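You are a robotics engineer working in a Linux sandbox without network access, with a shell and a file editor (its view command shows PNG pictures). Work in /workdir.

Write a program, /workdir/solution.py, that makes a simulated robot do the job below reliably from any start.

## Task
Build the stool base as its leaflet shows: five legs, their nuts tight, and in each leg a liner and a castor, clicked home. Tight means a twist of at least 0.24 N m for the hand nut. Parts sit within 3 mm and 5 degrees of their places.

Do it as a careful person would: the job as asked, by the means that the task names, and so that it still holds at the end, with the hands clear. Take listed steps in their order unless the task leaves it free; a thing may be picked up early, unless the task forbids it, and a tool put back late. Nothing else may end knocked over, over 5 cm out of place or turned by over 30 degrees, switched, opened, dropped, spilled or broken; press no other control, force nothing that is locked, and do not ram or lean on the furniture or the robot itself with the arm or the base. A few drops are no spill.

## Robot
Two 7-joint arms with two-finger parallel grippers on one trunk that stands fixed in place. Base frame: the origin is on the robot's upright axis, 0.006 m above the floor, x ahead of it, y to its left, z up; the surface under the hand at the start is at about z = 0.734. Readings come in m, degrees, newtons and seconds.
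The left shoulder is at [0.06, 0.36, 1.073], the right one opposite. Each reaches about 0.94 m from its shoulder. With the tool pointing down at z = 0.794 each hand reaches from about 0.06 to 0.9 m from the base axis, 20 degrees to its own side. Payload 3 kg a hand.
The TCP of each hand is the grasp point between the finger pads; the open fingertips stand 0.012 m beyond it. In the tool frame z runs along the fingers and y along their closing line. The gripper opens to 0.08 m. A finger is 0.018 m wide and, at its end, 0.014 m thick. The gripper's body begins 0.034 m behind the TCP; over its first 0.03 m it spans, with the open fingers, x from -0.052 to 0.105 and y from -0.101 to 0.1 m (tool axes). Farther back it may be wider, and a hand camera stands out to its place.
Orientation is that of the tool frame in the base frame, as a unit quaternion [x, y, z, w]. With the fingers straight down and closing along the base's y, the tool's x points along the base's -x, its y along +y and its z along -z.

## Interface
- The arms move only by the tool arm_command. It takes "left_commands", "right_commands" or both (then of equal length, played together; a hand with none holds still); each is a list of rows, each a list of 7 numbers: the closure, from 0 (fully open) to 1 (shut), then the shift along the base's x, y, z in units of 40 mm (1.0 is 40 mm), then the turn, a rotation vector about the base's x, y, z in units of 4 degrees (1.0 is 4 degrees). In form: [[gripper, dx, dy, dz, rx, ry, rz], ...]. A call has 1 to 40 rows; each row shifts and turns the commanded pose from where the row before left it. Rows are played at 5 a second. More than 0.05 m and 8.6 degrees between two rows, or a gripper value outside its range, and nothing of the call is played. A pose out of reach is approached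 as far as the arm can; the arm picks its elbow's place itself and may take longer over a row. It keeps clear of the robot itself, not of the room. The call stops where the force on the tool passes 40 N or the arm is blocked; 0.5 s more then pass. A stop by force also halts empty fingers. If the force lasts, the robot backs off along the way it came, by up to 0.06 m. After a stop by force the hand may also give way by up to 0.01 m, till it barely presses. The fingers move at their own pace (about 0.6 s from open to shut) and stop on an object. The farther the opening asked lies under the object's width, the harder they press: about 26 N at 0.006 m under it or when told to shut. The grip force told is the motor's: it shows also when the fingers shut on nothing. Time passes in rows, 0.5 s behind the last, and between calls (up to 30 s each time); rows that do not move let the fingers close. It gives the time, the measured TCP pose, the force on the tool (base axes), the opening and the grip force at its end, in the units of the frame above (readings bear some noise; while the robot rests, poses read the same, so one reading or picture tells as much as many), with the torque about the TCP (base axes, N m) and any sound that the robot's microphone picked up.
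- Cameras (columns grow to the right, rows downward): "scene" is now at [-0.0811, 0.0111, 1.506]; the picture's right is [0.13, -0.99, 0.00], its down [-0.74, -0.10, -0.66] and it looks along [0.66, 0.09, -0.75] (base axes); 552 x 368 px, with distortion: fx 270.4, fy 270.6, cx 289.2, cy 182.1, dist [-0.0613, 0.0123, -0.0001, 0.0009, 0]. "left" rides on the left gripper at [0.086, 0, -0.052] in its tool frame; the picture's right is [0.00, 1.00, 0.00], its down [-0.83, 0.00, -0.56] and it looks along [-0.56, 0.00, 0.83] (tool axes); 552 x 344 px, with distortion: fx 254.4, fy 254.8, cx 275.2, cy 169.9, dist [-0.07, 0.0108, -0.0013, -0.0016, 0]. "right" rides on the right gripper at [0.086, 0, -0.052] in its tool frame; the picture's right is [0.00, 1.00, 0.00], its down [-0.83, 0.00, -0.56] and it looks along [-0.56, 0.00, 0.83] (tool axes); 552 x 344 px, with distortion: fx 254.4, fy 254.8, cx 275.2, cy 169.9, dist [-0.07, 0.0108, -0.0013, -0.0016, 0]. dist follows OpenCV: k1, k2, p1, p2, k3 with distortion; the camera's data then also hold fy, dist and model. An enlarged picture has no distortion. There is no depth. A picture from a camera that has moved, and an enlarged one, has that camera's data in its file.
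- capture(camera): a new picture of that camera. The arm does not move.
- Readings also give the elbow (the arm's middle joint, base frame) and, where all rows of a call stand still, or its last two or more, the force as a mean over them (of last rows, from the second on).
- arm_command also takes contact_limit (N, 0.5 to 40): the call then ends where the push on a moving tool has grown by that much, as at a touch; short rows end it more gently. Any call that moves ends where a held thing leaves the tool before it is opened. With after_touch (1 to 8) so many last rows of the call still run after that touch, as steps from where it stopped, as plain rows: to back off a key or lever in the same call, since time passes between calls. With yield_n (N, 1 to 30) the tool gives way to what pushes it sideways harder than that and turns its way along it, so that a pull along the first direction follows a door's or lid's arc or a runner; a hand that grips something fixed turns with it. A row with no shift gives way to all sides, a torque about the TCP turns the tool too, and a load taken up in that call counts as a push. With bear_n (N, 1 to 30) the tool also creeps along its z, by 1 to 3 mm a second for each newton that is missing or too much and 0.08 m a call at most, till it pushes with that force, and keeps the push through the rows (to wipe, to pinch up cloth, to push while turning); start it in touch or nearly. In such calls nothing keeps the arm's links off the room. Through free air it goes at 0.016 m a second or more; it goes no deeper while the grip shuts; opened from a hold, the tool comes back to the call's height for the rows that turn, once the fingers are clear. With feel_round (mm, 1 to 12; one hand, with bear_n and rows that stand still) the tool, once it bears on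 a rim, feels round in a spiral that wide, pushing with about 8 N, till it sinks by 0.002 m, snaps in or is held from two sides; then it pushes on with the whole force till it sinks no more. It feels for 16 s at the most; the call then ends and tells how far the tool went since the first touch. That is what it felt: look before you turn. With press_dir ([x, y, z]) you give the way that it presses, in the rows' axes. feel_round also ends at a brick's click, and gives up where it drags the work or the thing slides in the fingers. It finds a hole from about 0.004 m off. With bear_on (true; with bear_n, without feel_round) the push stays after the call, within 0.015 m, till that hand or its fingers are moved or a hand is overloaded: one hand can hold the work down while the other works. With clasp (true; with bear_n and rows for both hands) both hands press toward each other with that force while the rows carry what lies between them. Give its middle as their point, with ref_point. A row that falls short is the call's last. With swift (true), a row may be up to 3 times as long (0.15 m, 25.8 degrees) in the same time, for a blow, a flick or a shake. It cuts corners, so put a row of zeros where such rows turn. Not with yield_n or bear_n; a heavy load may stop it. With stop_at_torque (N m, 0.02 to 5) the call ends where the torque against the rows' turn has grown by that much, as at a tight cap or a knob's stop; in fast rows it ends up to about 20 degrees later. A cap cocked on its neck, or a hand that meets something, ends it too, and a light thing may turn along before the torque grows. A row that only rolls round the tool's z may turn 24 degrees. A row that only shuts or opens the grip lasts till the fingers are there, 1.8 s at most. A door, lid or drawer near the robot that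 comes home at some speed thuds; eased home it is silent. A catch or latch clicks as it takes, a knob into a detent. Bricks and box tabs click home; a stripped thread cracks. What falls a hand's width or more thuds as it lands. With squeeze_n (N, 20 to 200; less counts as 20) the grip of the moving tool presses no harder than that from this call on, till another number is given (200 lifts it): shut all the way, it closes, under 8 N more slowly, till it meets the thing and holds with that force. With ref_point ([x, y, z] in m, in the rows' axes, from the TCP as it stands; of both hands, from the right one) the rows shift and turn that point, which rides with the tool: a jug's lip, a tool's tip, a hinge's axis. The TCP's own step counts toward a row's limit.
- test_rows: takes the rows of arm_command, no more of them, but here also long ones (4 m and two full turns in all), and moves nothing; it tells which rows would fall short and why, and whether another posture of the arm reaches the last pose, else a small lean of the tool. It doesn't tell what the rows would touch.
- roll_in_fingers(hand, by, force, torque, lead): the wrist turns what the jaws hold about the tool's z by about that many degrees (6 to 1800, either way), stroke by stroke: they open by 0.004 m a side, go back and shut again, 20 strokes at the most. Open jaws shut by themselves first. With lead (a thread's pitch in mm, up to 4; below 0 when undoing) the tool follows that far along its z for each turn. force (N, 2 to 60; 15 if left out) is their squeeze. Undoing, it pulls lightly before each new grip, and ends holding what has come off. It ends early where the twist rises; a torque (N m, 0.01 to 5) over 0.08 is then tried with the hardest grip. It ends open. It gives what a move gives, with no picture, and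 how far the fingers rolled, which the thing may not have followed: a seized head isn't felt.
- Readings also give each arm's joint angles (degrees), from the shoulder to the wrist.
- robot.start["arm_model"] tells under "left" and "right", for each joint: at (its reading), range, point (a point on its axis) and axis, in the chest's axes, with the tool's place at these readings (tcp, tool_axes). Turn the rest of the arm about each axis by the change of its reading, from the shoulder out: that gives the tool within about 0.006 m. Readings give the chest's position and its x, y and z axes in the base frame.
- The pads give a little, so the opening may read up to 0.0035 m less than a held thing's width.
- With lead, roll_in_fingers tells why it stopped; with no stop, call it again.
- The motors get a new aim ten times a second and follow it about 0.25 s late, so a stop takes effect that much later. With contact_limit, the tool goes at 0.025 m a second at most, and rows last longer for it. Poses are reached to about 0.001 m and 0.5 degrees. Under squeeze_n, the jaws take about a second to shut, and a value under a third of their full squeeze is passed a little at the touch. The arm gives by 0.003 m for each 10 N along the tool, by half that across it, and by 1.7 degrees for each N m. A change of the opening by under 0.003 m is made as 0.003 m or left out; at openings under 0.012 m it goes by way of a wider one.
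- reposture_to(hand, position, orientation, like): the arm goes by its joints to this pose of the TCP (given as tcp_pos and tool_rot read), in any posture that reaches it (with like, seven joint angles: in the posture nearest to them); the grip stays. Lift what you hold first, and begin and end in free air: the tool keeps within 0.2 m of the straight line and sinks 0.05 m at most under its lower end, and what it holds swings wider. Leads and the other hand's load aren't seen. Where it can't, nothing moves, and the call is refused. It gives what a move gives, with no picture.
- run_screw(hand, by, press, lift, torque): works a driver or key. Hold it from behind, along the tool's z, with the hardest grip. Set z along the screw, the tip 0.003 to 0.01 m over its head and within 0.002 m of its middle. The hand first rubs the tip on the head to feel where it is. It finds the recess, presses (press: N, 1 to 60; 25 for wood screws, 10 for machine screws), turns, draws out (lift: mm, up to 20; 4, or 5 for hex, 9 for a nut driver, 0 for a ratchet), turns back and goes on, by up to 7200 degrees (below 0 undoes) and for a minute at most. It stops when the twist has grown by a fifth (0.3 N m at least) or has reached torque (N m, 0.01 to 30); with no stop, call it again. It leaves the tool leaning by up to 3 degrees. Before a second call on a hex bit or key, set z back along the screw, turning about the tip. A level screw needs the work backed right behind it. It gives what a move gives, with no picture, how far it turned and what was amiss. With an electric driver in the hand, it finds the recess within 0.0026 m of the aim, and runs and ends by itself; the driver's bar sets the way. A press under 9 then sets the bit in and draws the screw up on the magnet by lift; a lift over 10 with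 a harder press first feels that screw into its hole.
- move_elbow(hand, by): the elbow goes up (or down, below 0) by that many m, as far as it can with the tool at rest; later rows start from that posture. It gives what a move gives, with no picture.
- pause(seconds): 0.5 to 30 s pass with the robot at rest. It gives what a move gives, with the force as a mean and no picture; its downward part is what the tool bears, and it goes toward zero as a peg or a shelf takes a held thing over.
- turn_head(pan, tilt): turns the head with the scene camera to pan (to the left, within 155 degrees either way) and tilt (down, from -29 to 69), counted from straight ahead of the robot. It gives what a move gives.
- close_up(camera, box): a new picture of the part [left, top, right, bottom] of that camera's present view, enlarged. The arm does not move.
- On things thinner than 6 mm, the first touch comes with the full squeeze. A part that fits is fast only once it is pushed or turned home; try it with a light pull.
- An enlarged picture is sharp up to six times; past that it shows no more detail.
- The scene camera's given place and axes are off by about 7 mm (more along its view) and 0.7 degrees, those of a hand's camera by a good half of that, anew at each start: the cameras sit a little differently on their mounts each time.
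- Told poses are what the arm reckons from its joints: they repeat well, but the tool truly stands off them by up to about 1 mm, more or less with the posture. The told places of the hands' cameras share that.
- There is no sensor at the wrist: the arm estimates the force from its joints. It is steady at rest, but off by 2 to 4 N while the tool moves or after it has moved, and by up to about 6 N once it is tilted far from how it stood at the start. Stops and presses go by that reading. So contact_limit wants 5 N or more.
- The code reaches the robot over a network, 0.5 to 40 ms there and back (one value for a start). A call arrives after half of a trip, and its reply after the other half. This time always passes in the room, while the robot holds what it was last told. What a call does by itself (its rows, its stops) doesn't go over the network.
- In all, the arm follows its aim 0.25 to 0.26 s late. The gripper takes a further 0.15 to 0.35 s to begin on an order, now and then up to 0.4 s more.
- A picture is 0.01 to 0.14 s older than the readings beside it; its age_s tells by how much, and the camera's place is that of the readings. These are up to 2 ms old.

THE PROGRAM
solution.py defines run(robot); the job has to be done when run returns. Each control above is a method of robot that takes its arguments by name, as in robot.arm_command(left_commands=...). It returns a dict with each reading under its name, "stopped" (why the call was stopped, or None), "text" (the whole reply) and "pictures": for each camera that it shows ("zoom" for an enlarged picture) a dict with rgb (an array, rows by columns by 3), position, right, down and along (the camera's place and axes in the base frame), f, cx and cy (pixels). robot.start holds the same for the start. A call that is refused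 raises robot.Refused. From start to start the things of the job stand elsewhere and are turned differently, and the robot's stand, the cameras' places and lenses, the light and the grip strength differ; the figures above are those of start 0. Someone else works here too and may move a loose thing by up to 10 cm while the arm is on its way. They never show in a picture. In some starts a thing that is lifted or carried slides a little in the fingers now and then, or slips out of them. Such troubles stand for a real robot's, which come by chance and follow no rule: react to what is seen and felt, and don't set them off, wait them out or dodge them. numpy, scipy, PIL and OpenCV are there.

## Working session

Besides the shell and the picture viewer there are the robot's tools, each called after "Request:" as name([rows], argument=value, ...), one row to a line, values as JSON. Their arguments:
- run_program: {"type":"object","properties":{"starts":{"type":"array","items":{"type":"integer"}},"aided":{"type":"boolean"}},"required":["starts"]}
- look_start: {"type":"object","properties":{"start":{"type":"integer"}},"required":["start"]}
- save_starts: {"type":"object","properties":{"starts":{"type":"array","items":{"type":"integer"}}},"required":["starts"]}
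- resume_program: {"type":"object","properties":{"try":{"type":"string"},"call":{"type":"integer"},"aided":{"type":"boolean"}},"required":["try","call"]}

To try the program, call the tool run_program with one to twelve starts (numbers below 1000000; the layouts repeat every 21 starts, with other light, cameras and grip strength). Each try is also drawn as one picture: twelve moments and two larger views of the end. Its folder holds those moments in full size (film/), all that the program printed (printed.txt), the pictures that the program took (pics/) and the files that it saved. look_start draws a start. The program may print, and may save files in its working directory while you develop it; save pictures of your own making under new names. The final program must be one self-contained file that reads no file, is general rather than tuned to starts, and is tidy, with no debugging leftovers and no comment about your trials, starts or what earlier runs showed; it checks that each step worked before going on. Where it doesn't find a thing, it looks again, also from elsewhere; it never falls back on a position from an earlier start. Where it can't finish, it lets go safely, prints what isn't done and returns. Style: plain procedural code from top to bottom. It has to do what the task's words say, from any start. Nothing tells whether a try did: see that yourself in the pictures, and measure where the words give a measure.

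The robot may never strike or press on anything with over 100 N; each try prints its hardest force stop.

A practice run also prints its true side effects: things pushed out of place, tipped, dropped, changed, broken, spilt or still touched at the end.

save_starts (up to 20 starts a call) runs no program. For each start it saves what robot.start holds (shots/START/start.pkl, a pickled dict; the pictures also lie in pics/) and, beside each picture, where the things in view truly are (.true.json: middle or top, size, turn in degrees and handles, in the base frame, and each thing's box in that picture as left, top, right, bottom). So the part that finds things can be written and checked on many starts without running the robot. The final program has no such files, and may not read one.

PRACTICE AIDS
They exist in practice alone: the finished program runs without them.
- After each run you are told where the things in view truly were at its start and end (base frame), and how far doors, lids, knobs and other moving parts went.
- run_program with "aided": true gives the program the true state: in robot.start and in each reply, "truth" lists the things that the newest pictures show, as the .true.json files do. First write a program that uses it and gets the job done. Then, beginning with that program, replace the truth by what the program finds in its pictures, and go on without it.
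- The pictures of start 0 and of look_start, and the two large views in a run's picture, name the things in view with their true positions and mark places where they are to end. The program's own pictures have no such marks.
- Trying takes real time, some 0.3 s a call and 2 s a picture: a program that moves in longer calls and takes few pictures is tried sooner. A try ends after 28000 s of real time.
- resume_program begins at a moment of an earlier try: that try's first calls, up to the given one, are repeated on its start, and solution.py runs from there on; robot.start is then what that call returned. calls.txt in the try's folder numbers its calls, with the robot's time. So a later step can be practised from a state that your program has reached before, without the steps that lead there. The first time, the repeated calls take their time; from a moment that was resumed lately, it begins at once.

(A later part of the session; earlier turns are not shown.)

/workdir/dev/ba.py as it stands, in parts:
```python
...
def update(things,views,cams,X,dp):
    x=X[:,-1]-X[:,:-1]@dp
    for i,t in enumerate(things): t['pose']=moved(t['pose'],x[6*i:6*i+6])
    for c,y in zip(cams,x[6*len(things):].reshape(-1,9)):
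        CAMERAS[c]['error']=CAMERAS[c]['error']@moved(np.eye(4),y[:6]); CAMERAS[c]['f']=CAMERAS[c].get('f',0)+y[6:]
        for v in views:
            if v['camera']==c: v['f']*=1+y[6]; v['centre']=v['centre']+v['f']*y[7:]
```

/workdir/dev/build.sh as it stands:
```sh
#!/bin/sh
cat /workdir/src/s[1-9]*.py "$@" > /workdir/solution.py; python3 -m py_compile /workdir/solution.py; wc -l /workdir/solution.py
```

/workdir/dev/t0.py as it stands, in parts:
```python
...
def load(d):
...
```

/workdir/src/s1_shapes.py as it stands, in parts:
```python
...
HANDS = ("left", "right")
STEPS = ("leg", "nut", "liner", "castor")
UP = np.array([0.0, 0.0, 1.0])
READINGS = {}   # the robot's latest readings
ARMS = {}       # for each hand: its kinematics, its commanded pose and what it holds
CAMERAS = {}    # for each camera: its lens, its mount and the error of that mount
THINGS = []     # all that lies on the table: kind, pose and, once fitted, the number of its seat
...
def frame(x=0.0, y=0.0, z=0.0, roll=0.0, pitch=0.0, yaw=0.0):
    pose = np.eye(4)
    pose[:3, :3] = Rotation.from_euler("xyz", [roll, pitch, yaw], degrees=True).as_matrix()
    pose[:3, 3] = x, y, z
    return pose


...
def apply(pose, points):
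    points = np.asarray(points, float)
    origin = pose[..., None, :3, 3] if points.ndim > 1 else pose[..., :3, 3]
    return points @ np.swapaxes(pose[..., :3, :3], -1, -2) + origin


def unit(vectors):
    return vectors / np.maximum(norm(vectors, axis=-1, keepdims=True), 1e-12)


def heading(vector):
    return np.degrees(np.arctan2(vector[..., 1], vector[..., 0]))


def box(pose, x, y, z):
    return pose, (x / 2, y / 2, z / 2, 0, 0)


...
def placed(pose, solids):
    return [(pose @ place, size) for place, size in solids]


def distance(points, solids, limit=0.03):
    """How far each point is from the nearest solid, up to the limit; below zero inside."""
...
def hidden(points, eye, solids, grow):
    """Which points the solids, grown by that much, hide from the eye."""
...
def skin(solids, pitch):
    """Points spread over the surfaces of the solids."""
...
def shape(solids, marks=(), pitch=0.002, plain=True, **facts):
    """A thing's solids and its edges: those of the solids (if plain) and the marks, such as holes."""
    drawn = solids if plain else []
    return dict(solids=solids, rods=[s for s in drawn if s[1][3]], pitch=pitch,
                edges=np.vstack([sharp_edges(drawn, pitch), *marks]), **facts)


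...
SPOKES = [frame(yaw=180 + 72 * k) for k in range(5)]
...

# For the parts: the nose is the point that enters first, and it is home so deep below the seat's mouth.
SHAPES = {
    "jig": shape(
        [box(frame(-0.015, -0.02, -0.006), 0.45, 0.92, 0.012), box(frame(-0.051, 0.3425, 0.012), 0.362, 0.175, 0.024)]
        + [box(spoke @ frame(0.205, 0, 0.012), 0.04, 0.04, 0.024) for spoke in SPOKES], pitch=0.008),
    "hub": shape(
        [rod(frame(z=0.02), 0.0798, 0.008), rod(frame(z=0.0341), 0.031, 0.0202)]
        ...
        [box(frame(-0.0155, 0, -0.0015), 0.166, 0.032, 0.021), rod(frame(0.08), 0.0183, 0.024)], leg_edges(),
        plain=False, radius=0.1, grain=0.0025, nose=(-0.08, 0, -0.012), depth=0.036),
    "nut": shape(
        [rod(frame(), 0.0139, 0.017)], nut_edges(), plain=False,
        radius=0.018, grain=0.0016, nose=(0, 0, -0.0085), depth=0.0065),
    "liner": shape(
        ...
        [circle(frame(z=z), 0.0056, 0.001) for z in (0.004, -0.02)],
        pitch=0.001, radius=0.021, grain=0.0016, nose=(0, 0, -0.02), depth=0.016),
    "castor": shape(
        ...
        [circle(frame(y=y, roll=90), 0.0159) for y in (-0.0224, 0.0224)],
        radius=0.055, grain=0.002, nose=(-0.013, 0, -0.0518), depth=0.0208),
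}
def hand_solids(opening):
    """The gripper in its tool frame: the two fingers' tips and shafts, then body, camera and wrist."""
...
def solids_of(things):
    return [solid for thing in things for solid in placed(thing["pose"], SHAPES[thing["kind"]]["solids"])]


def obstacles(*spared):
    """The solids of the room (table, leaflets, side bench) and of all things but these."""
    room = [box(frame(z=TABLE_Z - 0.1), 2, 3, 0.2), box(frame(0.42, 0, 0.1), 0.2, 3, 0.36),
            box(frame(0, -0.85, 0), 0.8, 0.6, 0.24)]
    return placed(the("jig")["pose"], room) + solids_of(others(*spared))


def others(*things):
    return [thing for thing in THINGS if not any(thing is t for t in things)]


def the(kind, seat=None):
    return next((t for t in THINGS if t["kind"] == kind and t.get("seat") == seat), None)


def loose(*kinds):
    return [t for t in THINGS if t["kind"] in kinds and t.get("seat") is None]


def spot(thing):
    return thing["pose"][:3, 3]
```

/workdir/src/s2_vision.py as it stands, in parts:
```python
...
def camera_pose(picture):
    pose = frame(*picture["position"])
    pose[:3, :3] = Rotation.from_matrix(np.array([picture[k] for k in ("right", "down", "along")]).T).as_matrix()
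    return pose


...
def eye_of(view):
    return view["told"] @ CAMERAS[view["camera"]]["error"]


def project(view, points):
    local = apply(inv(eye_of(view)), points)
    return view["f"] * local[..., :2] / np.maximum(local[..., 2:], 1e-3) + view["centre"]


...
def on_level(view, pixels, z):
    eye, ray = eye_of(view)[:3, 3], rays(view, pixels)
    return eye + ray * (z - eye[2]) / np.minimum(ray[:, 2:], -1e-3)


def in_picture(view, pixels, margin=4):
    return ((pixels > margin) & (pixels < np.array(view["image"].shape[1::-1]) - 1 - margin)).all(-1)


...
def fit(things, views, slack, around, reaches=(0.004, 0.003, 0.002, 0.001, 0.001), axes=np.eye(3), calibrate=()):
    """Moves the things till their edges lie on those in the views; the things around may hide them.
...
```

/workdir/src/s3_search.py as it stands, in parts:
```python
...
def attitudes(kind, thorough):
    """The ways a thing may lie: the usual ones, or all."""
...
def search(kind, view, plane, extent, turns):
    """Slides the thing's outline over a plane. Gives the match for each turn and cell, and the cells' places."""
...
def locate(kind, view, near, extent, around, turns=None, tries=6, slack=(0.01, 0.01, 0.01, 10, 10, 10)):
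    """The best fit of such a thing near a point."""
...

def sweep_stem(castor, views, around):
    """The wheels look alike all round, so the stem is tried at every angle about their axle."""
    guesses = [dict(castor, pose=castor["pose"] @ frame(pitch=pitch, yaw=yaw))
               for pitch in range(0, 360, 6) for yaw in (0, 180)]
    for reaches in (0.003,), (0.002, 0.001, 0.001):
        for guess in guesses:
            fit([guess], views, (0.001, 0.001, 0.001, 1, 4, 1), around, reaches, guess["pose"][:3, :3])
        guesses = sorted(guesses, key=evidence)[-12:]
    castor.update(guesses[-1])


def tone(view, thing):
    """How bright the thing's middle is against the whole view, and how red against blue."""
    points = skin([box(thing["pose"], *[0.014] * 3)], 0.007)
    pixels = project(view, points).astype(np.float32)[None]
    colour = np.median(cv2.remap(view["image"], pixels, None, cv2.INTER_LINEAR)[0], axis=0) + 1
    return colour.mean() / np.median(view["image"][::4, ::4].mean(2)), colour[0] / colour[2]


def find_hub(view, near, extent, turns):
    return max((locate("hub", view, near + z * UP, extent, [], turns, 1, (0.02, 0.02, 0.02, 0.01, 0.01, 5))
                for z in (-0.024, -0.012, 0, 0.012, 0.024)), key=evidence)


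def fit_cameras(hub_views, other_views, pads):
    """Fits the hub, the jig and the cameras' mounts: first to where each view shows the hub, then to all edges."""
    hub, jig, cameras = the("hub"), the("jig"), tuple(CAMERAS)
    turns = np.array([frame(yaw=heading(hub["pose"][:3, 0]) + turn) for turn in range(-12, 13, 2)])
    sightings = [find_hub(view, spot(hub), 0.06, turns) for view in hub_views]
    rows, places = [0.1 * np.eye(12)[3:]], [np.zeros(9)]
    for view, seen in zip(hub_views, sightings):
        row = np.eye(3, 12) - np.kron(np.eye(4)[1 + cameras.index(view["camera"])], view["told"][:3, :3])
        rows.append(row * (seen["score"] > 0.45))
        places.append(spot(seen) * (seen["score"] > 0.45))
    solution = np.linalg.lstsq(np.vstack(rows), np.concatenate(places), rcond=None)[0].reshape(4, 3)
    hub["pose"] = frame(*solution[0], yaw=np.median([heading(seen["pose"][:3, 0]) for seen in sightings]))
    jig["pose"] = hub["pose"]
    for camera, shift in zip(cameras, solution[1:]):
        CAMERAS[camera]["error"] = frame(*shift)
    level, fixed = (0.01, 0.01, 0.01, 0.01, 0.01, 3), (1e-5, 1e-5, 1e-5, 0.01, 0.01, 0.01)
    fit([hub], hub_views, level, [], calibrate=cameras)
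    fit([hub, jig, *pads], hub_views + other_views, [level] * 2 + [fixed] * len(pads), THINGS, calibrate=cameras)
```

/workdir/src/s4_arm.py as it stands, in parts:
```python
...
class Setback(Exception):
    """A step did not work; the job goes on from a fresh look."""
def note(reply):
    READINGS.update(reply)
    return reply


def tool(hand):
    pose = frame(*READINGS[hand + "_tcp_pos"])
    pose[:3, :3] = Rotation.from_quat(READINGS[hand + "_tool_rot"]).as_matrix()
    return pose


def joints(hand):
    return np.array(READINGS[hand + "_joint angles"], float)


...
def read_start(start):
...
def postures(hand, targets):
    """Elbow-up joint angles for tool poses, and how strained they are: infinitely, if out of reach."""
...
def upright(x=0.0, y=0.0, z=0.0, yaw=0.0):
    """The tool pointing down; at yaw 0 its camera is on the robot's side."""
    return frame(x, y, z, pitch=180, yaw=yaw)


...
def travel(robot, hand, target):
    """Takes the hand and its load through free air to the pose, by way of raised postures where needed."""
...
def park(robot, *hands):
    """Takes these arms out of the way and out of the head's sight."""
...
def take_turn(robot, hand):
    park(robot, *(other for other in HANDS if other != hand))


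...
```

View /tmp/a.png

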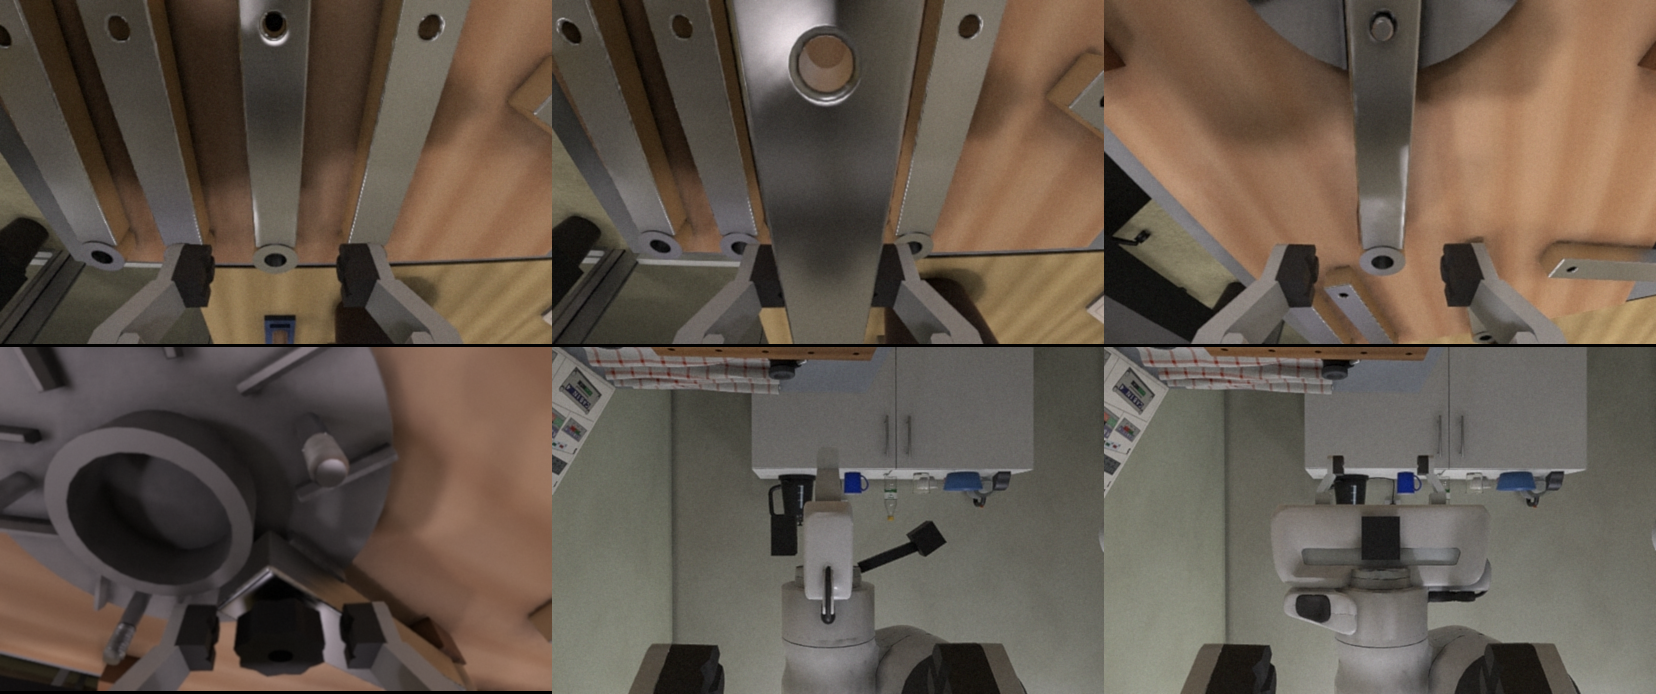

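```bash
cd /workdir/dev && cat c1.py | cut -c1-220; python3 - <<'E'
import pickle,glob,numpy as np
H=pickle.load(open('hubs.pkl','rb'))
for s in sorted(H)[:42:2]:
    S=pickle.load(open(f'../shots/{s}/start.pkl','rb')); print(s,S['head pan, tilt'],np.round(H[s][:3],3),np.round(S['left_tcp_pos'],2),np.round(S['right_tcp_pos'],2),S['left_opening'])
print(S.keys(),S['pictures']['scene'].keys())
E
```

```text
def goto(robot,h,p,R):
    q,e=ik(h,np.array([p]),np.array([R])); t=S['t']; q0=np.array(S[h+'_joint angles'])
    if e[0]>0.002 or abs(q[0,6]+45)>160: return False
    try:
        note(robot.reposture_to(hand=h,position=[float(x) for x in p],orientation=Rot.from_matrix(R).as_quat().tolist(),like=q[0].tolist()))
    except robot.Refused as ex:
        print('refused',ex,q.round()); return False
    AIM[h]=None
    if 0: print('goto',h,'dt',round(S['t']-t,1),'dq',abs(q[0]-q0).max().round(),'qerr',abs(q[0]-S[h+'_joint angles']).max().round(),'perr',(np.linalg.norm(pose(h)[0]-p)*1000).round(1),q[0].round(),extra(S['text']),round(
    return True
def zoom_on(robot,h,c,r,tag):
    k=robot.start['pictures'][h]
    if h=='scene': C,A=k['position'],np.array([k['right'],k['down'],k['along']])
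    else:
        p0=np.array(robot.start[h+'_tcp_pos']);R0=Rot.from_quat(robot.start[h+'_tool_rot']).as_matrix(); p,R=pose(h)
        C=p+R@R0.T@(k['position']-p0); A=np.array([k['right'],k['down'],k['along']])@R0@R.T
    q=A@(c-C); x=q[:2]/q[2]; u=x*(1+k['dist'][0]*(x@x))*k['f']+[k['cx'],k['cy']]; s=r/q[2]*k['f']
    H,W=k['rgb'].shape[:2]
    box=[max(0,u[0]-1.5*s),max(0,u[1]-s),min(W,u[0]+1.5*s),min(H,u[1]+s)]
    return snap(robot,h,box,tag)
def run(robot):
    global O,YAW
    note(robot.start); read_arms(robot.start); print('wall',time.time()%100000)
    l=np.array(sorted(t['centre'] for t in S['truth'] if t['name']=='socket liner')); d=l[-1]-l[0]
    YAW=np.degrees(np.arctan2(d[1],d[0])); O=l[0]-Rz(YAW)@[-0.2028,0.3365,0.02]
    goto(robot,'left',[0.35,0.62,1.1],ori(0)); goto(robot,'right',[0.35,-0.62,1.1],ori(0))
    snap(robot,'scene',tag='all')
    zoom_on(robot,'scene',B(0,0,0.03),0.09,'shub')
    for x,y in((-0.13,0.42),(0.13,0.42),(-0.13,0.12),(0.13,0.12),(-0.13,-0.3),(0.13,-0.3)): zoom_on(robot,'scene',B(x,y,0.02),0.16,'tile')
    note(robot.turn_head(pan=150,tilt=-20)); robot.capture(camera='scene')
    for h in('right','left'):
        sh=ARMS[h]['point'][0]; c=B(0,0,0.035); az=np.degrees(np.arctan2(*(c-sh)[1::-1]))
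        for back,side,z,yaw,lean in((0.12,0,0.10,0,0),(0.10,0.05,0.13,-70,10),(0.10,-0.05,0.13,70,10),(0.12,0,0.16,0,-22)):
            if goto(robot,h,c+Rz(az)@[-back,side,z],Rz(az)@Ry(-abs(lean))@ori(yaw)): zoom_on(robot,h,c,0.085,'hub'); snap(robot,h,tag='hubw')
        for x,y in(((-0.12,-0.32),(0.1,-0.32)) if h=='right' else((-0.15,0.14),(0.13,0.2),(0.1,0.42),(-0.13,0.45))):
            c=B(x,y,0.02); az=np.degrees(np.arctan2(*(c-sh)[1::-1]))
            for lean in(30,20,10,0,-10,-20):
                p,R=view_pose(c,0.3,az,lean)
                if ik(h,np.array([p]),np.array([R]))[0][0,3]>45: break
            if goto(robot,h,p,R):
                k=snap(robot,h,tag='over')
                if h=='right': snap(robot,h,[106,40,446,250],tag='overz')
                for t in k['truth']:
                    d=np.array(t['centre'])-k['position']; u=np.array([d@k['right'],d@k['down']])/(d@k['along'])
                    if t['name']=='new castor' and abs(u[0])<0.6 and -0.45<u[1]<0.25: zoom_on(robot,h,np.array(t['centre']),0.065,'castor')
        if h=='right': goto(robot,'right',[0.35,-0.62,1.1],ori(-90,-30)); robot.capture(camera='right')
    save(); print('wall',time.time()%100000)
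0 [7.6, 48.6] [0.671 0.099 0.746] [0.5  0.27 1.05] [ 0.61 -0.23  1.05] 0.0799
2 [8.2, 44.7] [0.744 0.15  0.752] [0.49 0.32 1.05] [ 0.64 -0.24  1.06] 0.08
4 [4.7, 46.7] [0.713 0.166 0.747] [0.56 0.31 1.03] [ 0.55 -0.18  1.09] 0.0799
6 [3.1, 48.3] [0.642 0.07  0.743] [0.47 0.23 1.03] [ 0.63 -0.23  1.07] 0.0799
8 [12.6, 49.1] [0.639 0.163 0.757] [0.5  0.28 1.02] [ 0.67 -0.11  1.06] 0.08
10 [7.9, 48.5] [0.686 0.042 0.745] [0.49 0.2  1.05] [ 0.45 -0.26  1.01] 0.08
12 [17.6, 49.5] [0.658 0.158 0.745] [0.46 0.25 1.09] [ 0.54 -0.12  1.02] 0.08
14 [0.1, 48.0] [0.671 0.023 0.755] [0.51 0.23 1.08] [ 0.6 -0.3  1.1] 0.0799
16 [8.0, 49.4] [0.644 0.048 0.755] [0.53 0.22 1.06] [ 0.52 -0.3   1.06] 0.0801
18 [10.3, 52.3] [0.533 0.098 0.752] [0.51 0.28 1.01] [ 0.58 -0.23  1.08] 0.08
20 [2.2, 50.7] [0.563 0.1   0.747] [0.48 0.23 1.02] [ 0.57 -0.26  1.  ] 0.0801
22 [2.5, 46.5] [ 0.703 -0.004  0.742] [0.5  0.15 1.07] [ 0.58 -0.37  1.05] 0.08
24 [5.4, 47.1] [0.673 0.052 0.751] [0.48 0.18 1.1 ] [ 0.62 -0.31  1.06] 0.08
26 [4.2, 48.2] [0.731 0.035 0.753] [0.65 0.2  1.1 ] [ 0.63 -0.26  1.03] 0.08
28 [8.5, 46.4] [0.673 0.096 0.756] [0.62 0.28 1.07] [ 0.54 -0.21  1.02] 0.08
30 [4.8, 49.1] [0.64  0.032 0.743] [0.54 0.19 1.02] [ 0.47 -0.21  1.04] 0.08
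32 [17.7, 50.0] [0.637 0.215 0.753] [0.55 0.4  1.07] [ 0.41 -0.06  1.07] 0.08
34 [8.9, 46.1] [0.719 0.122 0.756] [0.53 0.22 1.1 ] [ 0.66 -0.22  1.06] 0.08
36 [5.4, 45.7] [0.713 0.049 0.751] [0.62 0.29 1.07] [ 0.59 -0.21  1.11] 0.08
38 [4.2, 47.7] [0.728 0.072 0.76 ] [0.49 0.26 1.05] [ 0.6  -0.18  1.11] 0.08
dict_keys(['stopped', 'text', 't', 'left_tcp_pos', 'left_tool_rot', 'left_ft_force', 'left_moment', 'left_opening', 'left_grip_force', 'left_joint angles', 'left_elbow', 'right_tcp_pos', 'right_tool_rot', 'right_ft_force', 'right_moment', 'right_opening', 'right_grip_force', 'right_joint angles', 'right_elbow', 'chest position', 'chest axes', 'head pan, tilt', 'pictures', 'arm_model']) dict_keys(['position', 'right', 'down', 'along', 'f', 'cx', 'cy', 'fy', 'dist', 'model', 'age_s', 'rgb'])
```

```bash
cd /workdir && cat > src/s5_seats.py <<'E'


# ---------------------------------------------------------------- the seats

def base_of(kind, seat):
    """The thing that takes such a part."""
    return the({"liner": "leg", "castor": "liner"}[kind], seat) if kind in ("liner", "castor") else the("hub")


def mouth(kind, seat):
    """Where the part's nose enters: the top of the stud, of the leg's socket or of the liner."""
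    spoke, base = the("hub")["pose"] @ SPOKES[seat], base_of(kind, seat)
    if kind in ("leg", "nut"):
        return spoke @ frame(0.055, 0, 0.06)
    if base is None:
        return spoke @ frame(0.215, 0, 0.048 if kind == "liner" else 0.056)
    return frame(*apply(base["pose"], (0.08, 0, 0.012) if kind == "liner" else (0, 0, 0.004)))


def home(kind, seat, yaw=0):
    return mouth(kind, seat) @ frame(z=-SHAPES[kind]["depth"], yaw=yaw) @ inv(frame(*SHAPES[kind]["nose"]))


def homes(kind, seat):
    return np.array([home(kind, seat, yaw) for yaw in ([0] if kind == "leg" else range(0, 360, 15))])


def proud(part, seat):
    """How far the part's nose is from its home, as a vector."""
    nose = SHAPES[part["kind"]]["nose"]
    return apply(part["pose"], nose) - apply(home(part["kind"], seat), nose)


def seat_of(part):
    """The number of the seat that the part has entered and sits straight in, if any."""
    kind = part["kind"]
    for seat in range(5):
        off = proud(part, seat)
        askew = kind == "leg" and norm(spot(part) - home(kind, seat)[:3, 3]) > 0.0025 and not the("nut", seat)
        if (base_of(kind, seat) and norm(off[:2]) < 0.005 and -0.012 < off[2] < SHAPES[kind]["depth"] - 0.003
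                and part["pose"][2, 2] > 0.98 and not askew):
            return seat
    return None


def leg_room(*seats):
    """The solids of the legs to come."""
    return solids_of([dict(kind="leg", pose=home("leg", seat)) for seat in seats])
E
cat > src/s6_survey.py <<'E'


# ---------------------------------------------------------------- keeping track of the table

AREAS = [(x, y, 0.02) for y in (0.42, 0.12, -0.3) for x in (-0.13, 0.13)]
FREE = (0.01, 0.01, 0.01, 10, 10, 10)
LEVEL = (0.01, 0.01, 0.01, 0.01, 0.01, 10)


def find_jig(robot):
    """Finds the hub on its jig, and with it how the cameras really sit."""
    park(robot, *HANDS)
    pan, tilt = READINGS["head pan, tilt"]
    for turn in (0, 25, -25):
        if turn:
            note(robot.turn_head(pan=pan + turn, tilt=tilt))
            CAMERAS["scene"]["lens"] = robot.capture(camera="scene")["pictures"]["scene"]
        view = look(robot, "scene", apply(camera_pose(CAMERAS["scene"]["lens"]), UP), 1)
        hub = find_hub(view, on_level(view, view["centre"][None], 0.75)[0], 0.3, attitudes("hub", False))
        views = [look(robot, "scene", spot(hub) + 0.03 * UP, 0.09)]
        hub = find_hub(views[0], spot(hub), 0.05, attitudes("hub", False))
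        if hub["score"] > 0.35:
            break
    else:
        raise Setback("the hub is nowhere to be seen")
    middle, pads = spot(hub) + 0.035 * UP, []
    tiles = [look(robot, "scene", area, 0.16) for area in apply(hub["pose"], AREAS)]
    for hand in HANDS:
        take_turn(robot, hand)
        ahead = frame(*middle, yaw=heading(middle - ARMS[hand]["point"][0]))
        for back, side, z, yaw, lean in ((0.1, -0.05, 0.13, 70, 10), (0.12, 0, 0.1, 0, 0), (0.12, 0, 0.16, 0, 22),
                                         (0.1, 0.05, 0.13, -70, 10), (0.07, 0, 0.12, 180, 30)):
            travel(robot, hand, ahead @ frame(-back, side, z, pitch=-lean) @ upright(yaw=yaw))
            views.append(look(robot, hand, middle, 0.085))
        pads.append(dict(kind="pads", pose=tool(hand), only_in=dict(look(robot, hand, middle, 1), screens=[])))
    THINGS[:] = hub, dict(hub, kind="jig")
    fit_cameras(views, tiles + [pad["only_in"] for pad in pads], pads)


def look_closely(robot, point, radius, spared=None, seen_from=()):
    """A view from a hand's camera, with a free line of sight and from another side than before."""
    poses = np.array([frame(*point, pitch=lean, yaw=toward) @ upright(yaw=yaw) @ frame(0.02, 0, -0.07 - 0.7 * radius)
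                      for lean, toward in [(0, 0), *product((20, 40), range(0, 360, 45))] for yaw in range(0, 360, 30)])
    solids = obstacles(spared)
    unknown = placed(the("jig")["pose"], [box(frame(), 2, 3, 0.13)])
    points = skin(hand_solids(0.08), 0.025)
    for _ in range(5):
        near = distance(apply(poses, points), solids + unknown).min(1) < 0.025
        poses[near] = poses[near] @ frame(0.01, 0, -0.02)
    poses, choices = poses[~near], []
    eyes = (poses @ CAMERAS["left"]["mount"])[:, :3, 3]
    covered = np.mean([hidden(eyes, point + 0.4 * radius * spoke[:3, 0] + 0.005 * UP, solids, 0) for spoke in SPOKES], 0)
    cost = 4 * covered + 3 * (1 + poses[:, 2, 2]) + 10 * (unit(eyes - point)[:, 2] - 0.8) ** 2
    for view in seen_from:
        cost += 10 * np.maximum(unit(eyes - point) @ unit(eye_of(view)[:3, 3] - point) - 0.65, 0)
    for hand in HANDS:
        angles, strain = postures(hand, poses)
        choices.append(cost + 0.5 * strain + np.abs(angles - joints(hand)).max(1) / 150 + ARMS[hand]["parked"])
    side, best = cheapest(np.array(choices))
    take_turn(robot, HANDS[side])
    travel(robot, HANDS[side], poses[best])
    return look(robot, HANDS[side], point, radius)


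def cheapest(costs):
    return np.unravel_index(costs.argmin(), costs.shape)


def find_stem(castor, views):
    """A castor whose wheels stand over a hole has its stem hidden in it; any other shows it."""
    holes = [apply(the("jig")["pose"], (-0.2053 + 0.076 * i, 0.399, 0.024)) for i in range(5)]
    for hole in holes + [spot(t) + 0.004 * UP for t in THINGS if t["kind"] == "liner"]:
        for ahead in np.outer((1, -1), np.cross(castor["pose"][:3, 1], UP)):
            if norm(spot(castor) - hole - 0.013 * ahead - 0.032 * UP) < 0.007 and norm(ahead) > 0.97:
                castor["pose"] = frame(*spot(castor), yaw=heading(ahead))
                return
    sweep_stem(castor, views, others(castor), obstacles(castor))
    fit([castor], views, FREE, others(castor), (0.002, 0.001, 0.001))


def inspect(robot, part):
    """Measures the part from two sides. One that isn't there is struck off the list."""
    kind, around, views = part["kind"], others(part), []
    for _ in range(2):
        views.append(look_closely(robot, spot(part), SHAPES[kind]["radius"] + 0.02, part, views))
    guesses = [dict(part)] + [locate(kind, view, spot(part), 0.025, around) for view in views]
    if kind == "leg":
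        guesses += [dict(guess, pose=guess["pose"] @ frame(yaw=180)) for guess in guesses]
    for guess in guesses:
        fit([guess], views, FREE, around, (0.007, 0.005, 0.003, 0.002, 0.001, 0.001))
    part.update(max(guesses, key=evidence))
    if kind == "nut" and part["pose"][2, 2] < 0:
        part["pose"] = part["pose"] @ frame(roll=180)
    if kind == "castor":
        find_stem(part, views)
    elif part["pose"][2, 2] > 0.96:
        level = dict(part, pose=frame(*spot(part), yaw=heading(part["pose"][:3, 0])))
        fit([level], views, LEVEL, around, (0.003, 0.002, 0.001, 0.001))
        if level["score"] > part["score"] - 0.04:
            part.update(level)
    part.update(sure=True, seat=seat_of(part))
    if part["score"] < SHAPES[kind]["least"] or distance(spot(part)[None], solids_of(parts(around)))[0] < -0.003:
        THINGS[:] = around


def parts(things):
    return [thing for thing in things if thing["kind"] in STEPS]


def missing(kind):
    return 5 - sum(thing["kind"] == kind for thing in THINGS)


def off_centre(view, point):
    return np.abs(2 * project(view, point) / view["image"].shape[1::-1] - 1).max()


def candidates(kind, views, thorough):
    """What looks like such a part where no part is known, the likeliest first."""
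    jig, model, peaks, tried, finds = the("jig")["pose"], SHAPES[kind], [], [], []
    for view in views:
        middle = on_level(view, np.array([view["image"].shape[1::-1]]) / 2, jig[2, 3] + 0.02)[0]
        match, places = search(kind, view, frame(*middle), 0.26, attitudes(kind, False))
        best = match.max(0)
        is_peak = (best == cv2.dilate(best, np.ones((11, 11)))) & (best > 0.13) & in_picture(view, project(view, places))
        peaks += zip(best[is_peak], places[is_peak], [view] * is_peak.sum())
    for _, point, view in sorted(peaks, key=lambda peak: -peak[0]):
        brightness, _ = tone(view, point)
        sight = unit(eye_of(view)[:3, 3] - point)
        ray = point + np.arange(0.06, -0.04, -0.002)[:, None] * sight / sight[2]
        point = ray[np.argmax(distance(ray - model["rest"] * UP, obstacles()) < 0)]
        x, y, _ = apply(inv(jig), point)
        if (abs(x) > 0.33 or not -0.55 < y < 0.8 or not model["shade"][0] < brightness < model["shade"][1]
                or any(norm(point - other) < 0.02 for other in tried + [spot(t) for t in parts(THINGS)])):
            continue
        tried.append(point)
        find = locate(kind, view, point, 0.012, THINGS, attitudes(kind, kind != "leg"), 4, (0.004,) * 3 + FREE[3:])
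        if find["score"] > model["least"] - 0.05 and (thorough or tone(view, spot(find))[1] < 1.5):
            finds.append(find)
        if len(tried) == (20 if thorough else 12):
            break
    return sorted(finds, key=lambda find: -find["score"])


def survey(robot):
    """Checks that the loose parts lie where they did, and looks for the missing: with the head, then the hands."""
    park(robot, *HANDS)
    areas = apply(the("jig")["pose"], AREAS)
    views = [look(robot, "scene", area, 0.16) for area in areas]
    for part in loose(*STEPS):
        seen = dict(part)
        fit([seen], [min(views, key=lambda view: off_centre(view, spot(part)))], (0.001, 0.001, 0.001, 1, 1, 1),
            others(part))
        part["sure"] &= seen["score"] > 0.25 and norm(spot(seen) - spot(part)) < 0.005
    for part in parts(THINGS):
        if not part["sure"]:
            inspect(robot, part)
    for thorough in (False, True):
        if thorough and any(map(missing, STEPS)):
            views = [look_closely(robot, area, 0.2) for area in areas]
        for kind in filter(missing, ("leg", "castor", "liner", "nut")):
            for find in candidates(kind, views, thorough)[:missing(kind) + 3]:
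                if missing(kind) and distance(spot(find)[None], solids_of(parts(THINGS)))[0] > 0:
                    THINGS.append(dict(find, sure=False))
                    inspect(robot, THINGS[-1])
E
python3 - <<'E'
import re
p='/workdir/src/s1_shapes.py'; s=open(p).read()
s=s.replace("""# For the parts: the nose is the point that enters first, and it is home so deep below the seat's mouth.
""","""# For the parts: the nose is the point that enters first, and it is home so deep below the seat's mouth.
# Rest is the origin's usual height over what it lies on, shade the range of its brightness against
# its surroundings, and least the score that a fit of it has to reach.
""")
s=s.replace("nose=(-0.08, 0, -0.012), depth=0.036)","nose=(-0.08, 0, -0.012), depth=0.036,\n        rest=0.012, shade=(0, 9), least=0.4)")
s=s.replace("nose=(0, 0, -0.0085), depth=0.0065)","nose=(0, 0, -0.0085), depth=0.0065, rest=0.0085, shade=(0, 0.8), least=0.3)")
s=s.replace("nose=(0, 0, -0.02), depth=0.016)","nose=(0, 0, -0.02), depth=0.016,\n        rest=0.006, shade=(0.95, 9), least=0.6)")
s=s.replace("nose=(-0.013, 0, -0.0518), depth=0.0208)","nose=(-0.013, 0, -0.0518), depth=0.0208, rest=0.025, shade=(0, 0.8), least=0.35)")
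open(p,'w').write(s)
p='/workdir/src/s3_search.py'; s=open(p).read()
s=s.replace('''def sweep_stem(castor, views, around):
    """The wheels look alike all round, so the stem is tried at every angle about their axle."""
    guesses = [dict(castor, pose=castor["pose"] @ frame(pitch=pitch, yaw=yaw))
               for pitch in range(0, 360, 6) for yaw in (0, 180)]
''','''def sweep_stem(castor, views, around, solids):
    """The wheels look alike all round, so the stem is tried at every angle about their axle that has room."""
    poses = castor["pose"] @ np.array([frame(pitch=pitch, yaw=yaw) for pitch in range(0, 360, 6) for yaw in (0, 180)])
    room = distance(apply(poses, SHAPES["castor"]["nose"]), solids, 0.0)
    guesses = [dict(castor, pose=pose) for pose in poses[room == room.max()]]
''')
s=s.replace('''def tone(view, thing):
    """How bright the thing's middle is against the whole view, and how red against blue."""
    points = skin([box(thing["pose"], *[0.014] * 3)], 0.007)''','''def tone(view, point):
    """How bright it is round the point against the whole view, and how red against blue."""
    points = skin([box(frame(*point), *[0.014] * 3)], 0.007)''')
s=s.replace("""    fit([hub, jig, *pads], hub_views + other_views, [level] * 2 + [fixed] * len(pads), THINGS, calibrate=cameras)""",
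"""    fit([hub, jig, *pads], hub_views + other_views, [level] * 2 + [fixed] * len(pads), THINGS,
        (0.007, 0.005, 0.004, 0.003, 0.002, 0.001, 0.001), calibrate=cameras)""")
open(p,'w').write(s)
E
cat > dev/log.py <<'E'


import pickle,time,traceback
np.set_printoptions(precision=1,suppress=True,linewidth=200)
LOG=[]; OUT=open('out.txt','w'); TRUTH={}
KN={'stool leg':'leg','hand nut':'nut','socket liner':'liner','new castor':'castor'}
MID=dict(castor=(0,0,-.0135),liner=(0,0,-.008),leg=(0,0,0),nut=(0,0,0))
def say(*a): print('%6.1f'%READINGS.get('t',0),'#%d'%CALLS[0],*a,file=OUT,flush=True)
CALLS=[0]; NPIC=[0]
class Spy:
    def __init__(s,r): s.r=r; s.start=r.start; s.Refused=r.Refused
    def __getattr__(s,n):
        def f(**k):
            CALLS[0]+=1
            try: o=getattr(s.r,n)(**k)
            except s.Refused as e: say('REFUSED',n,str(e)[:150]); raise
            if n=='close_up': TRUTH['now']=o.get('truth'); TRUTH['rgb']=o['pictures']['zoom']['rgb']
            if o.get('stopped') and 'asked' not in o['stopped']: say('STOP',n,o['stopped'][:150])
            for l in o['text'].split('\n'):
                if 'heard' in l or 'out of reach' in l: say('TEXT',l[:150])
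            return o
        return f
def slim(t): return {k:v for k,v in t.items() if k not in('only_in','views')}
def state(): return dict(things=[slim(t) for t in THINGS],errors={c:CAMERAS[c]['error'] for c in CAMERAS},readings={k:v for k,v in READINGS.items() if k not in('pictures','arm_model','truth','text')})
_look=look
def look(robot,camera,point,radius):
    v=_look(robot,camera,point,radius); v['id']=len(LOG)
    LOG.append(dict({k:x for k,x in v.items() if k!='image'},jpg=cv2.imencode('.png',TRUTH['rgb'])[1],truth=TRUTH['now'],point=point,radius=radius,call=CALLS[0],**state())); return v
def err(t):
    p=apply(t['pose'],MID[t['kind']]); T=[x for x in TRUTH.get('now') or [] if KN.get(x['name'])==t['kind']]
    if not T: return ''
    x=min(T,key=lambda x:norm(x['centre']-p)); return 'err %s tilt %.0f/%s'%((p-x['centre'])*1000,np.degrees(np.arccos(t['pose'][2,2].clip(-1,1))),x['tilt'])
def where(t): return apply(inv(the('jig')['pose']),spot(t))*1000
_inspect=inspect
def inspect(robot,part):
    p=spot(part); s0=part.get('score',0); _inspect(robot,part)
    say('inspect v%d'%(len(LOG)-2),part['kind'],where(part).round(),'score %.2f>%.2f'%(s0,part['score']),'moved %.0f'%(norm(spot(part)-p)*1000),'seat',part['seat'],'' if any(t is part for t in THINGS) else 'GONE',err(part))
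def dump():
    LOG.append(state()); pickle.dump(LOG,open('log.pkl','wb')); LOG.pop()
def finish(robot):
    pickle.dump(robot.start,open('start.pkl','wb')); dump(); robot.turn_head(pan=150,tilt=-20); robot.capture(camera='scene')
E
cat > dev/x2.py <<'E'
def run(robot):
    robot=Spy(robot); t0=time.time()
    try:
        read_start(robot.start); find_jig(robot); say('jig',the('hub')['score'],the('jig')['score']); survey(robot)
        print([missing(k) for k in STEPS]); say('again'); survey(robot)
    except Exception: print(traceback.format_exc()[-700:])
    print('wall',round(time.time()-t0)); finish(robot)
E
cd dev; sh build.sh log.py x2.py
```

```text
982 /workdir/solution.py
```

Request:
run_program(starts=[42], aided=true)

```text
start 42: the program ran to its end; ended at 189 s after 138 calls; force stops 0; side effects: none; picture: runs/017_start42/film.png
truly, at the start (base frame, m): stool leg middle [0.446, -0.246, 0.76], turned -98.0 degrees; socket liner middle [0.495, 0.451, 0.768], turned -94.0 degrees; stool leg middle [0.51, -0.251, 0.76], turned -94.0 degrees; socket liner middle [0.57, 0.445, 0.768], turned -94.0 degrees; stool leg middle [0.58, -0.256, 0.76], turned -94.0 degrees; socket liner middle [0.646, 0.439, 0.768], turned -94.0 degrees; stool leg middle [0.65, -0.262, 0.76], turned -94.0 degrees; socket liner middle [0.722, 0.433, 0.768], turned -94.0 degrees; stool leg middle [0.819, -0.264, 0.76], turned -30.0 degrees; socket liner middle [0.798, 0.427, 0.768], turned -94.0 degrees; hand nut middle [0.49, 0.392, 0.781], turned -94.0 degrees; new castor middle [0.514, 0.513, 0.79], turned -94.0 degrees; hand nut middle [0.566, 0.386, 0.781], turned -94.0 degrees; new castor middle [0.463, 0.295, 0.771], turned 98.0 degrees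; hand nut middle [0.642, 0.38, 0.781], turned -94.0 degrees; new castor middle [0.624, 0.587, 0.759], turned 174.0 degrees
truly, at the end (base frame, m): stool leg middle [0.446, -0.246, 0.76], turned -98.0 degrees; socket liner middle [0.495, 0.451, 0.768], turned -94.0 degrees; stool leg middle [0.51, -0.251, 0.76], turned -94.0 degrees; socket liner middle [0.57, 0.445, 0.768], turned -94.0 degrees; stool leg middle [0.58, -0.256, 0.76], turned -94.0 degrees; socket liner middle [0.646, 0.439, 0.768], turned -94.0 degrees; stool leg middle [0.65, -0.262, 0.76], turned -94.0 degrees; socket liner middle [0.722, 0.433, 0.768], turned -94.0 degrees; stool leg middle [0.819, -0.264, 0.76], turned -30.0 degrees; socket liner middle [0.798, 0.427, 0.768], turned -94.0 degrees; hand nut middle [0.49, 0.392, 0.781], turned -94.0 degrees; new castor middle [0.514, 0.513, 0.79], turned -94.0 degrees; hand nut middle [0.566, 0.386, 0.781], turned -94.0 degrees; new castor middle [0.463, 0.295, 0.771], turned 98.0 degrees; hand nut middle [0.642, 0.38, 0.781], turned -94.0 degrees; new castor middle [0.624, 0.587, 0.759], turned 174.0 degrees
[0, 0, 0, 0]
wall 182
```

```bash
cd /workdir && cat runs/017_start42/out.txt; ls -la runs/017_start42; df -h . | tail -1
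```

```text
  39.1 #33 jig 0.6102413049768622 0.5453280284622601
  57.2 #44 inspect v26 leg [-199. -362.   13.] score 0.78>0.67 moved 2 seat None  err [ 0.2 -0.3  0.7] tilt 0/0
  60.9 #48 inspect v28 leg [-135. -362.   13.] score 0.76>0.65 moved 1 seat None  err [-0.  -0.3  0.6] tilt 0/0
  65.1 #52 inspect v30 leg [   6. -362.   13.] score 0.70>0.69 moved 1 seat None  err [ 0.  -0.3  0.6] tilt 0/0
  68.7 #56 inspect v32 leg [ -64. -362.   12.] score 0.67>0.70 moved 5 seat None  err [ 0.2 -0.8  0.4] tilt 0/0
  73.1 #60 inspect v34 leg [ 175. -350.   12.] score 0.65>0.73 moved 6 seat None  err [ 0.1 -0.2  0.3] tilt 0/0
  83.4 #64 inspect v36 castor [-215.  170.   22.] score 0.66>0.67 moved 3 seat None  err [ 0.1  0.4 -0.5] tilt 90/90
  96.7 #69 inspect v38 castor [-190.  399.   55.] score 0.66>0.56 moved 10 seat None  err [ 0.4 -1.1 -0.5] tilt 0/3
 102.0 #73 inspect v40 castor [173. 330.  23.] score 0.62>0.63 moved 4 seat None  err [ 244.  -185.7   12.1] tilt 90/88
 107.0 #77 inspect v42 castor [119. 107.  24.] score 0.62>0.61 moved 3 seat None  err [ 349.3 -101.9    0.6] tilt 90/90
 113.8 #81 inspect v44 castor [-77. 492.  12.] score 0.53>0.63 moved 4 seat None  err [-0.5  0.1  0.5] tilt 88/88
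 121.9 #86 inspect v46 liner [-205.  337.   29.] score 0.85>0.87 moved 1 seat None  err [-0.3 -0.1  0.7] tilt 0/0
 128.0 #90 inspect v48 liner [ 99. 337.  29.] score 0.84>0.84 moved 2 seat None  err [-0.   0.1  0.9] tilt 0/0
 132.8 #94 inspect v50 liner [-129.  337.   29.] score 0.84>0.78 moved 1 seat None  err [ 0.5 -0.1  1.1] tilt 0/0
 136.7 #98 inspect v52 liner [-53. 337.  29.] score 0.84>0.83 moved 1 seat None  err [ 0.1 -0.2  0.8] tilt 0/0
 140.7 #102 inspect v54 liner [ 23. 337.  29.] score 0.82>0.85 moved 1 seat None  err [-0.2  0.1  0.7] tilt 0/0
 147.6 #106 inspect v56 nut [ 23. 278.  33.] score 0.59>0.72 moved 4 seat None  err [75.3 -5.7  0.2] tilt 0/0
 152.1 #110 inspect v58 nut [-205.  278.   33.] score 0.59>0.70 moved 1 seat None  err [-0.1 -0.1 -0.1] tilt 0/0
 156.2 #114 inspect v60 nut [-53. 278.  33.] score 0.59>0.68 moved 3 seat None  err [-0.4 -0.   0.2] tilt 0/0
 160.4 #118 inspect v62 nut [-129.  278.   33.] score 0.58>0.71 moved 2 seat None  err [ 0.  -0.1  0.5] tilt 0/0
 174.2 #124 inspect v64 nut [ 336. -223.   41.] score 0.55>0.32 moved 24 seat None  err [ 348.3 -529.5    7.6] tilt 88/0
 174.2 #124 again
 185.9 #136 inspect v72 nut [ 344. -222.   29.] score 0.32>0.35 moved 14 seat None  err [ 356.  -529.5   -3.9] tilt 88/0
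total 22176
drwxr-xr-x  4 agent agent     4096 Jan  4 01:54 .
drwxr-xr-x 35 agent agent     4096 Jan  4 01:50 ..
-rw-r--r--  1 agent agent     2955 Jan  1  1970 calls.txt
drwxr-xr-x  2 agent agent     4096 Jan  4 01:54 film
-rw-r--r--  1 agent agent  1387568 Jan  1  1970 film.png
-rw-r--r--  1 agent agent 19481363 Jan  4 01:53 log.pkl
-rw-r--r--  1 agent agent     2468 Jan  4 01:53 out.txt
drwxr-xr-x  2 agent agent     4096 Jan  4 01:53 pics
-rw-r--r--  1 agent agent       22 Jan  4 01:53 printed.txt
-rw-r--r--  1 agent agent    48538 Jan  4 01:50 solution.py
-rw-r--r--  1 agent agent  1755797 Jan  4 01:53 start.pkl
/dev/vda        252G  2.4G   79G   3% /
```

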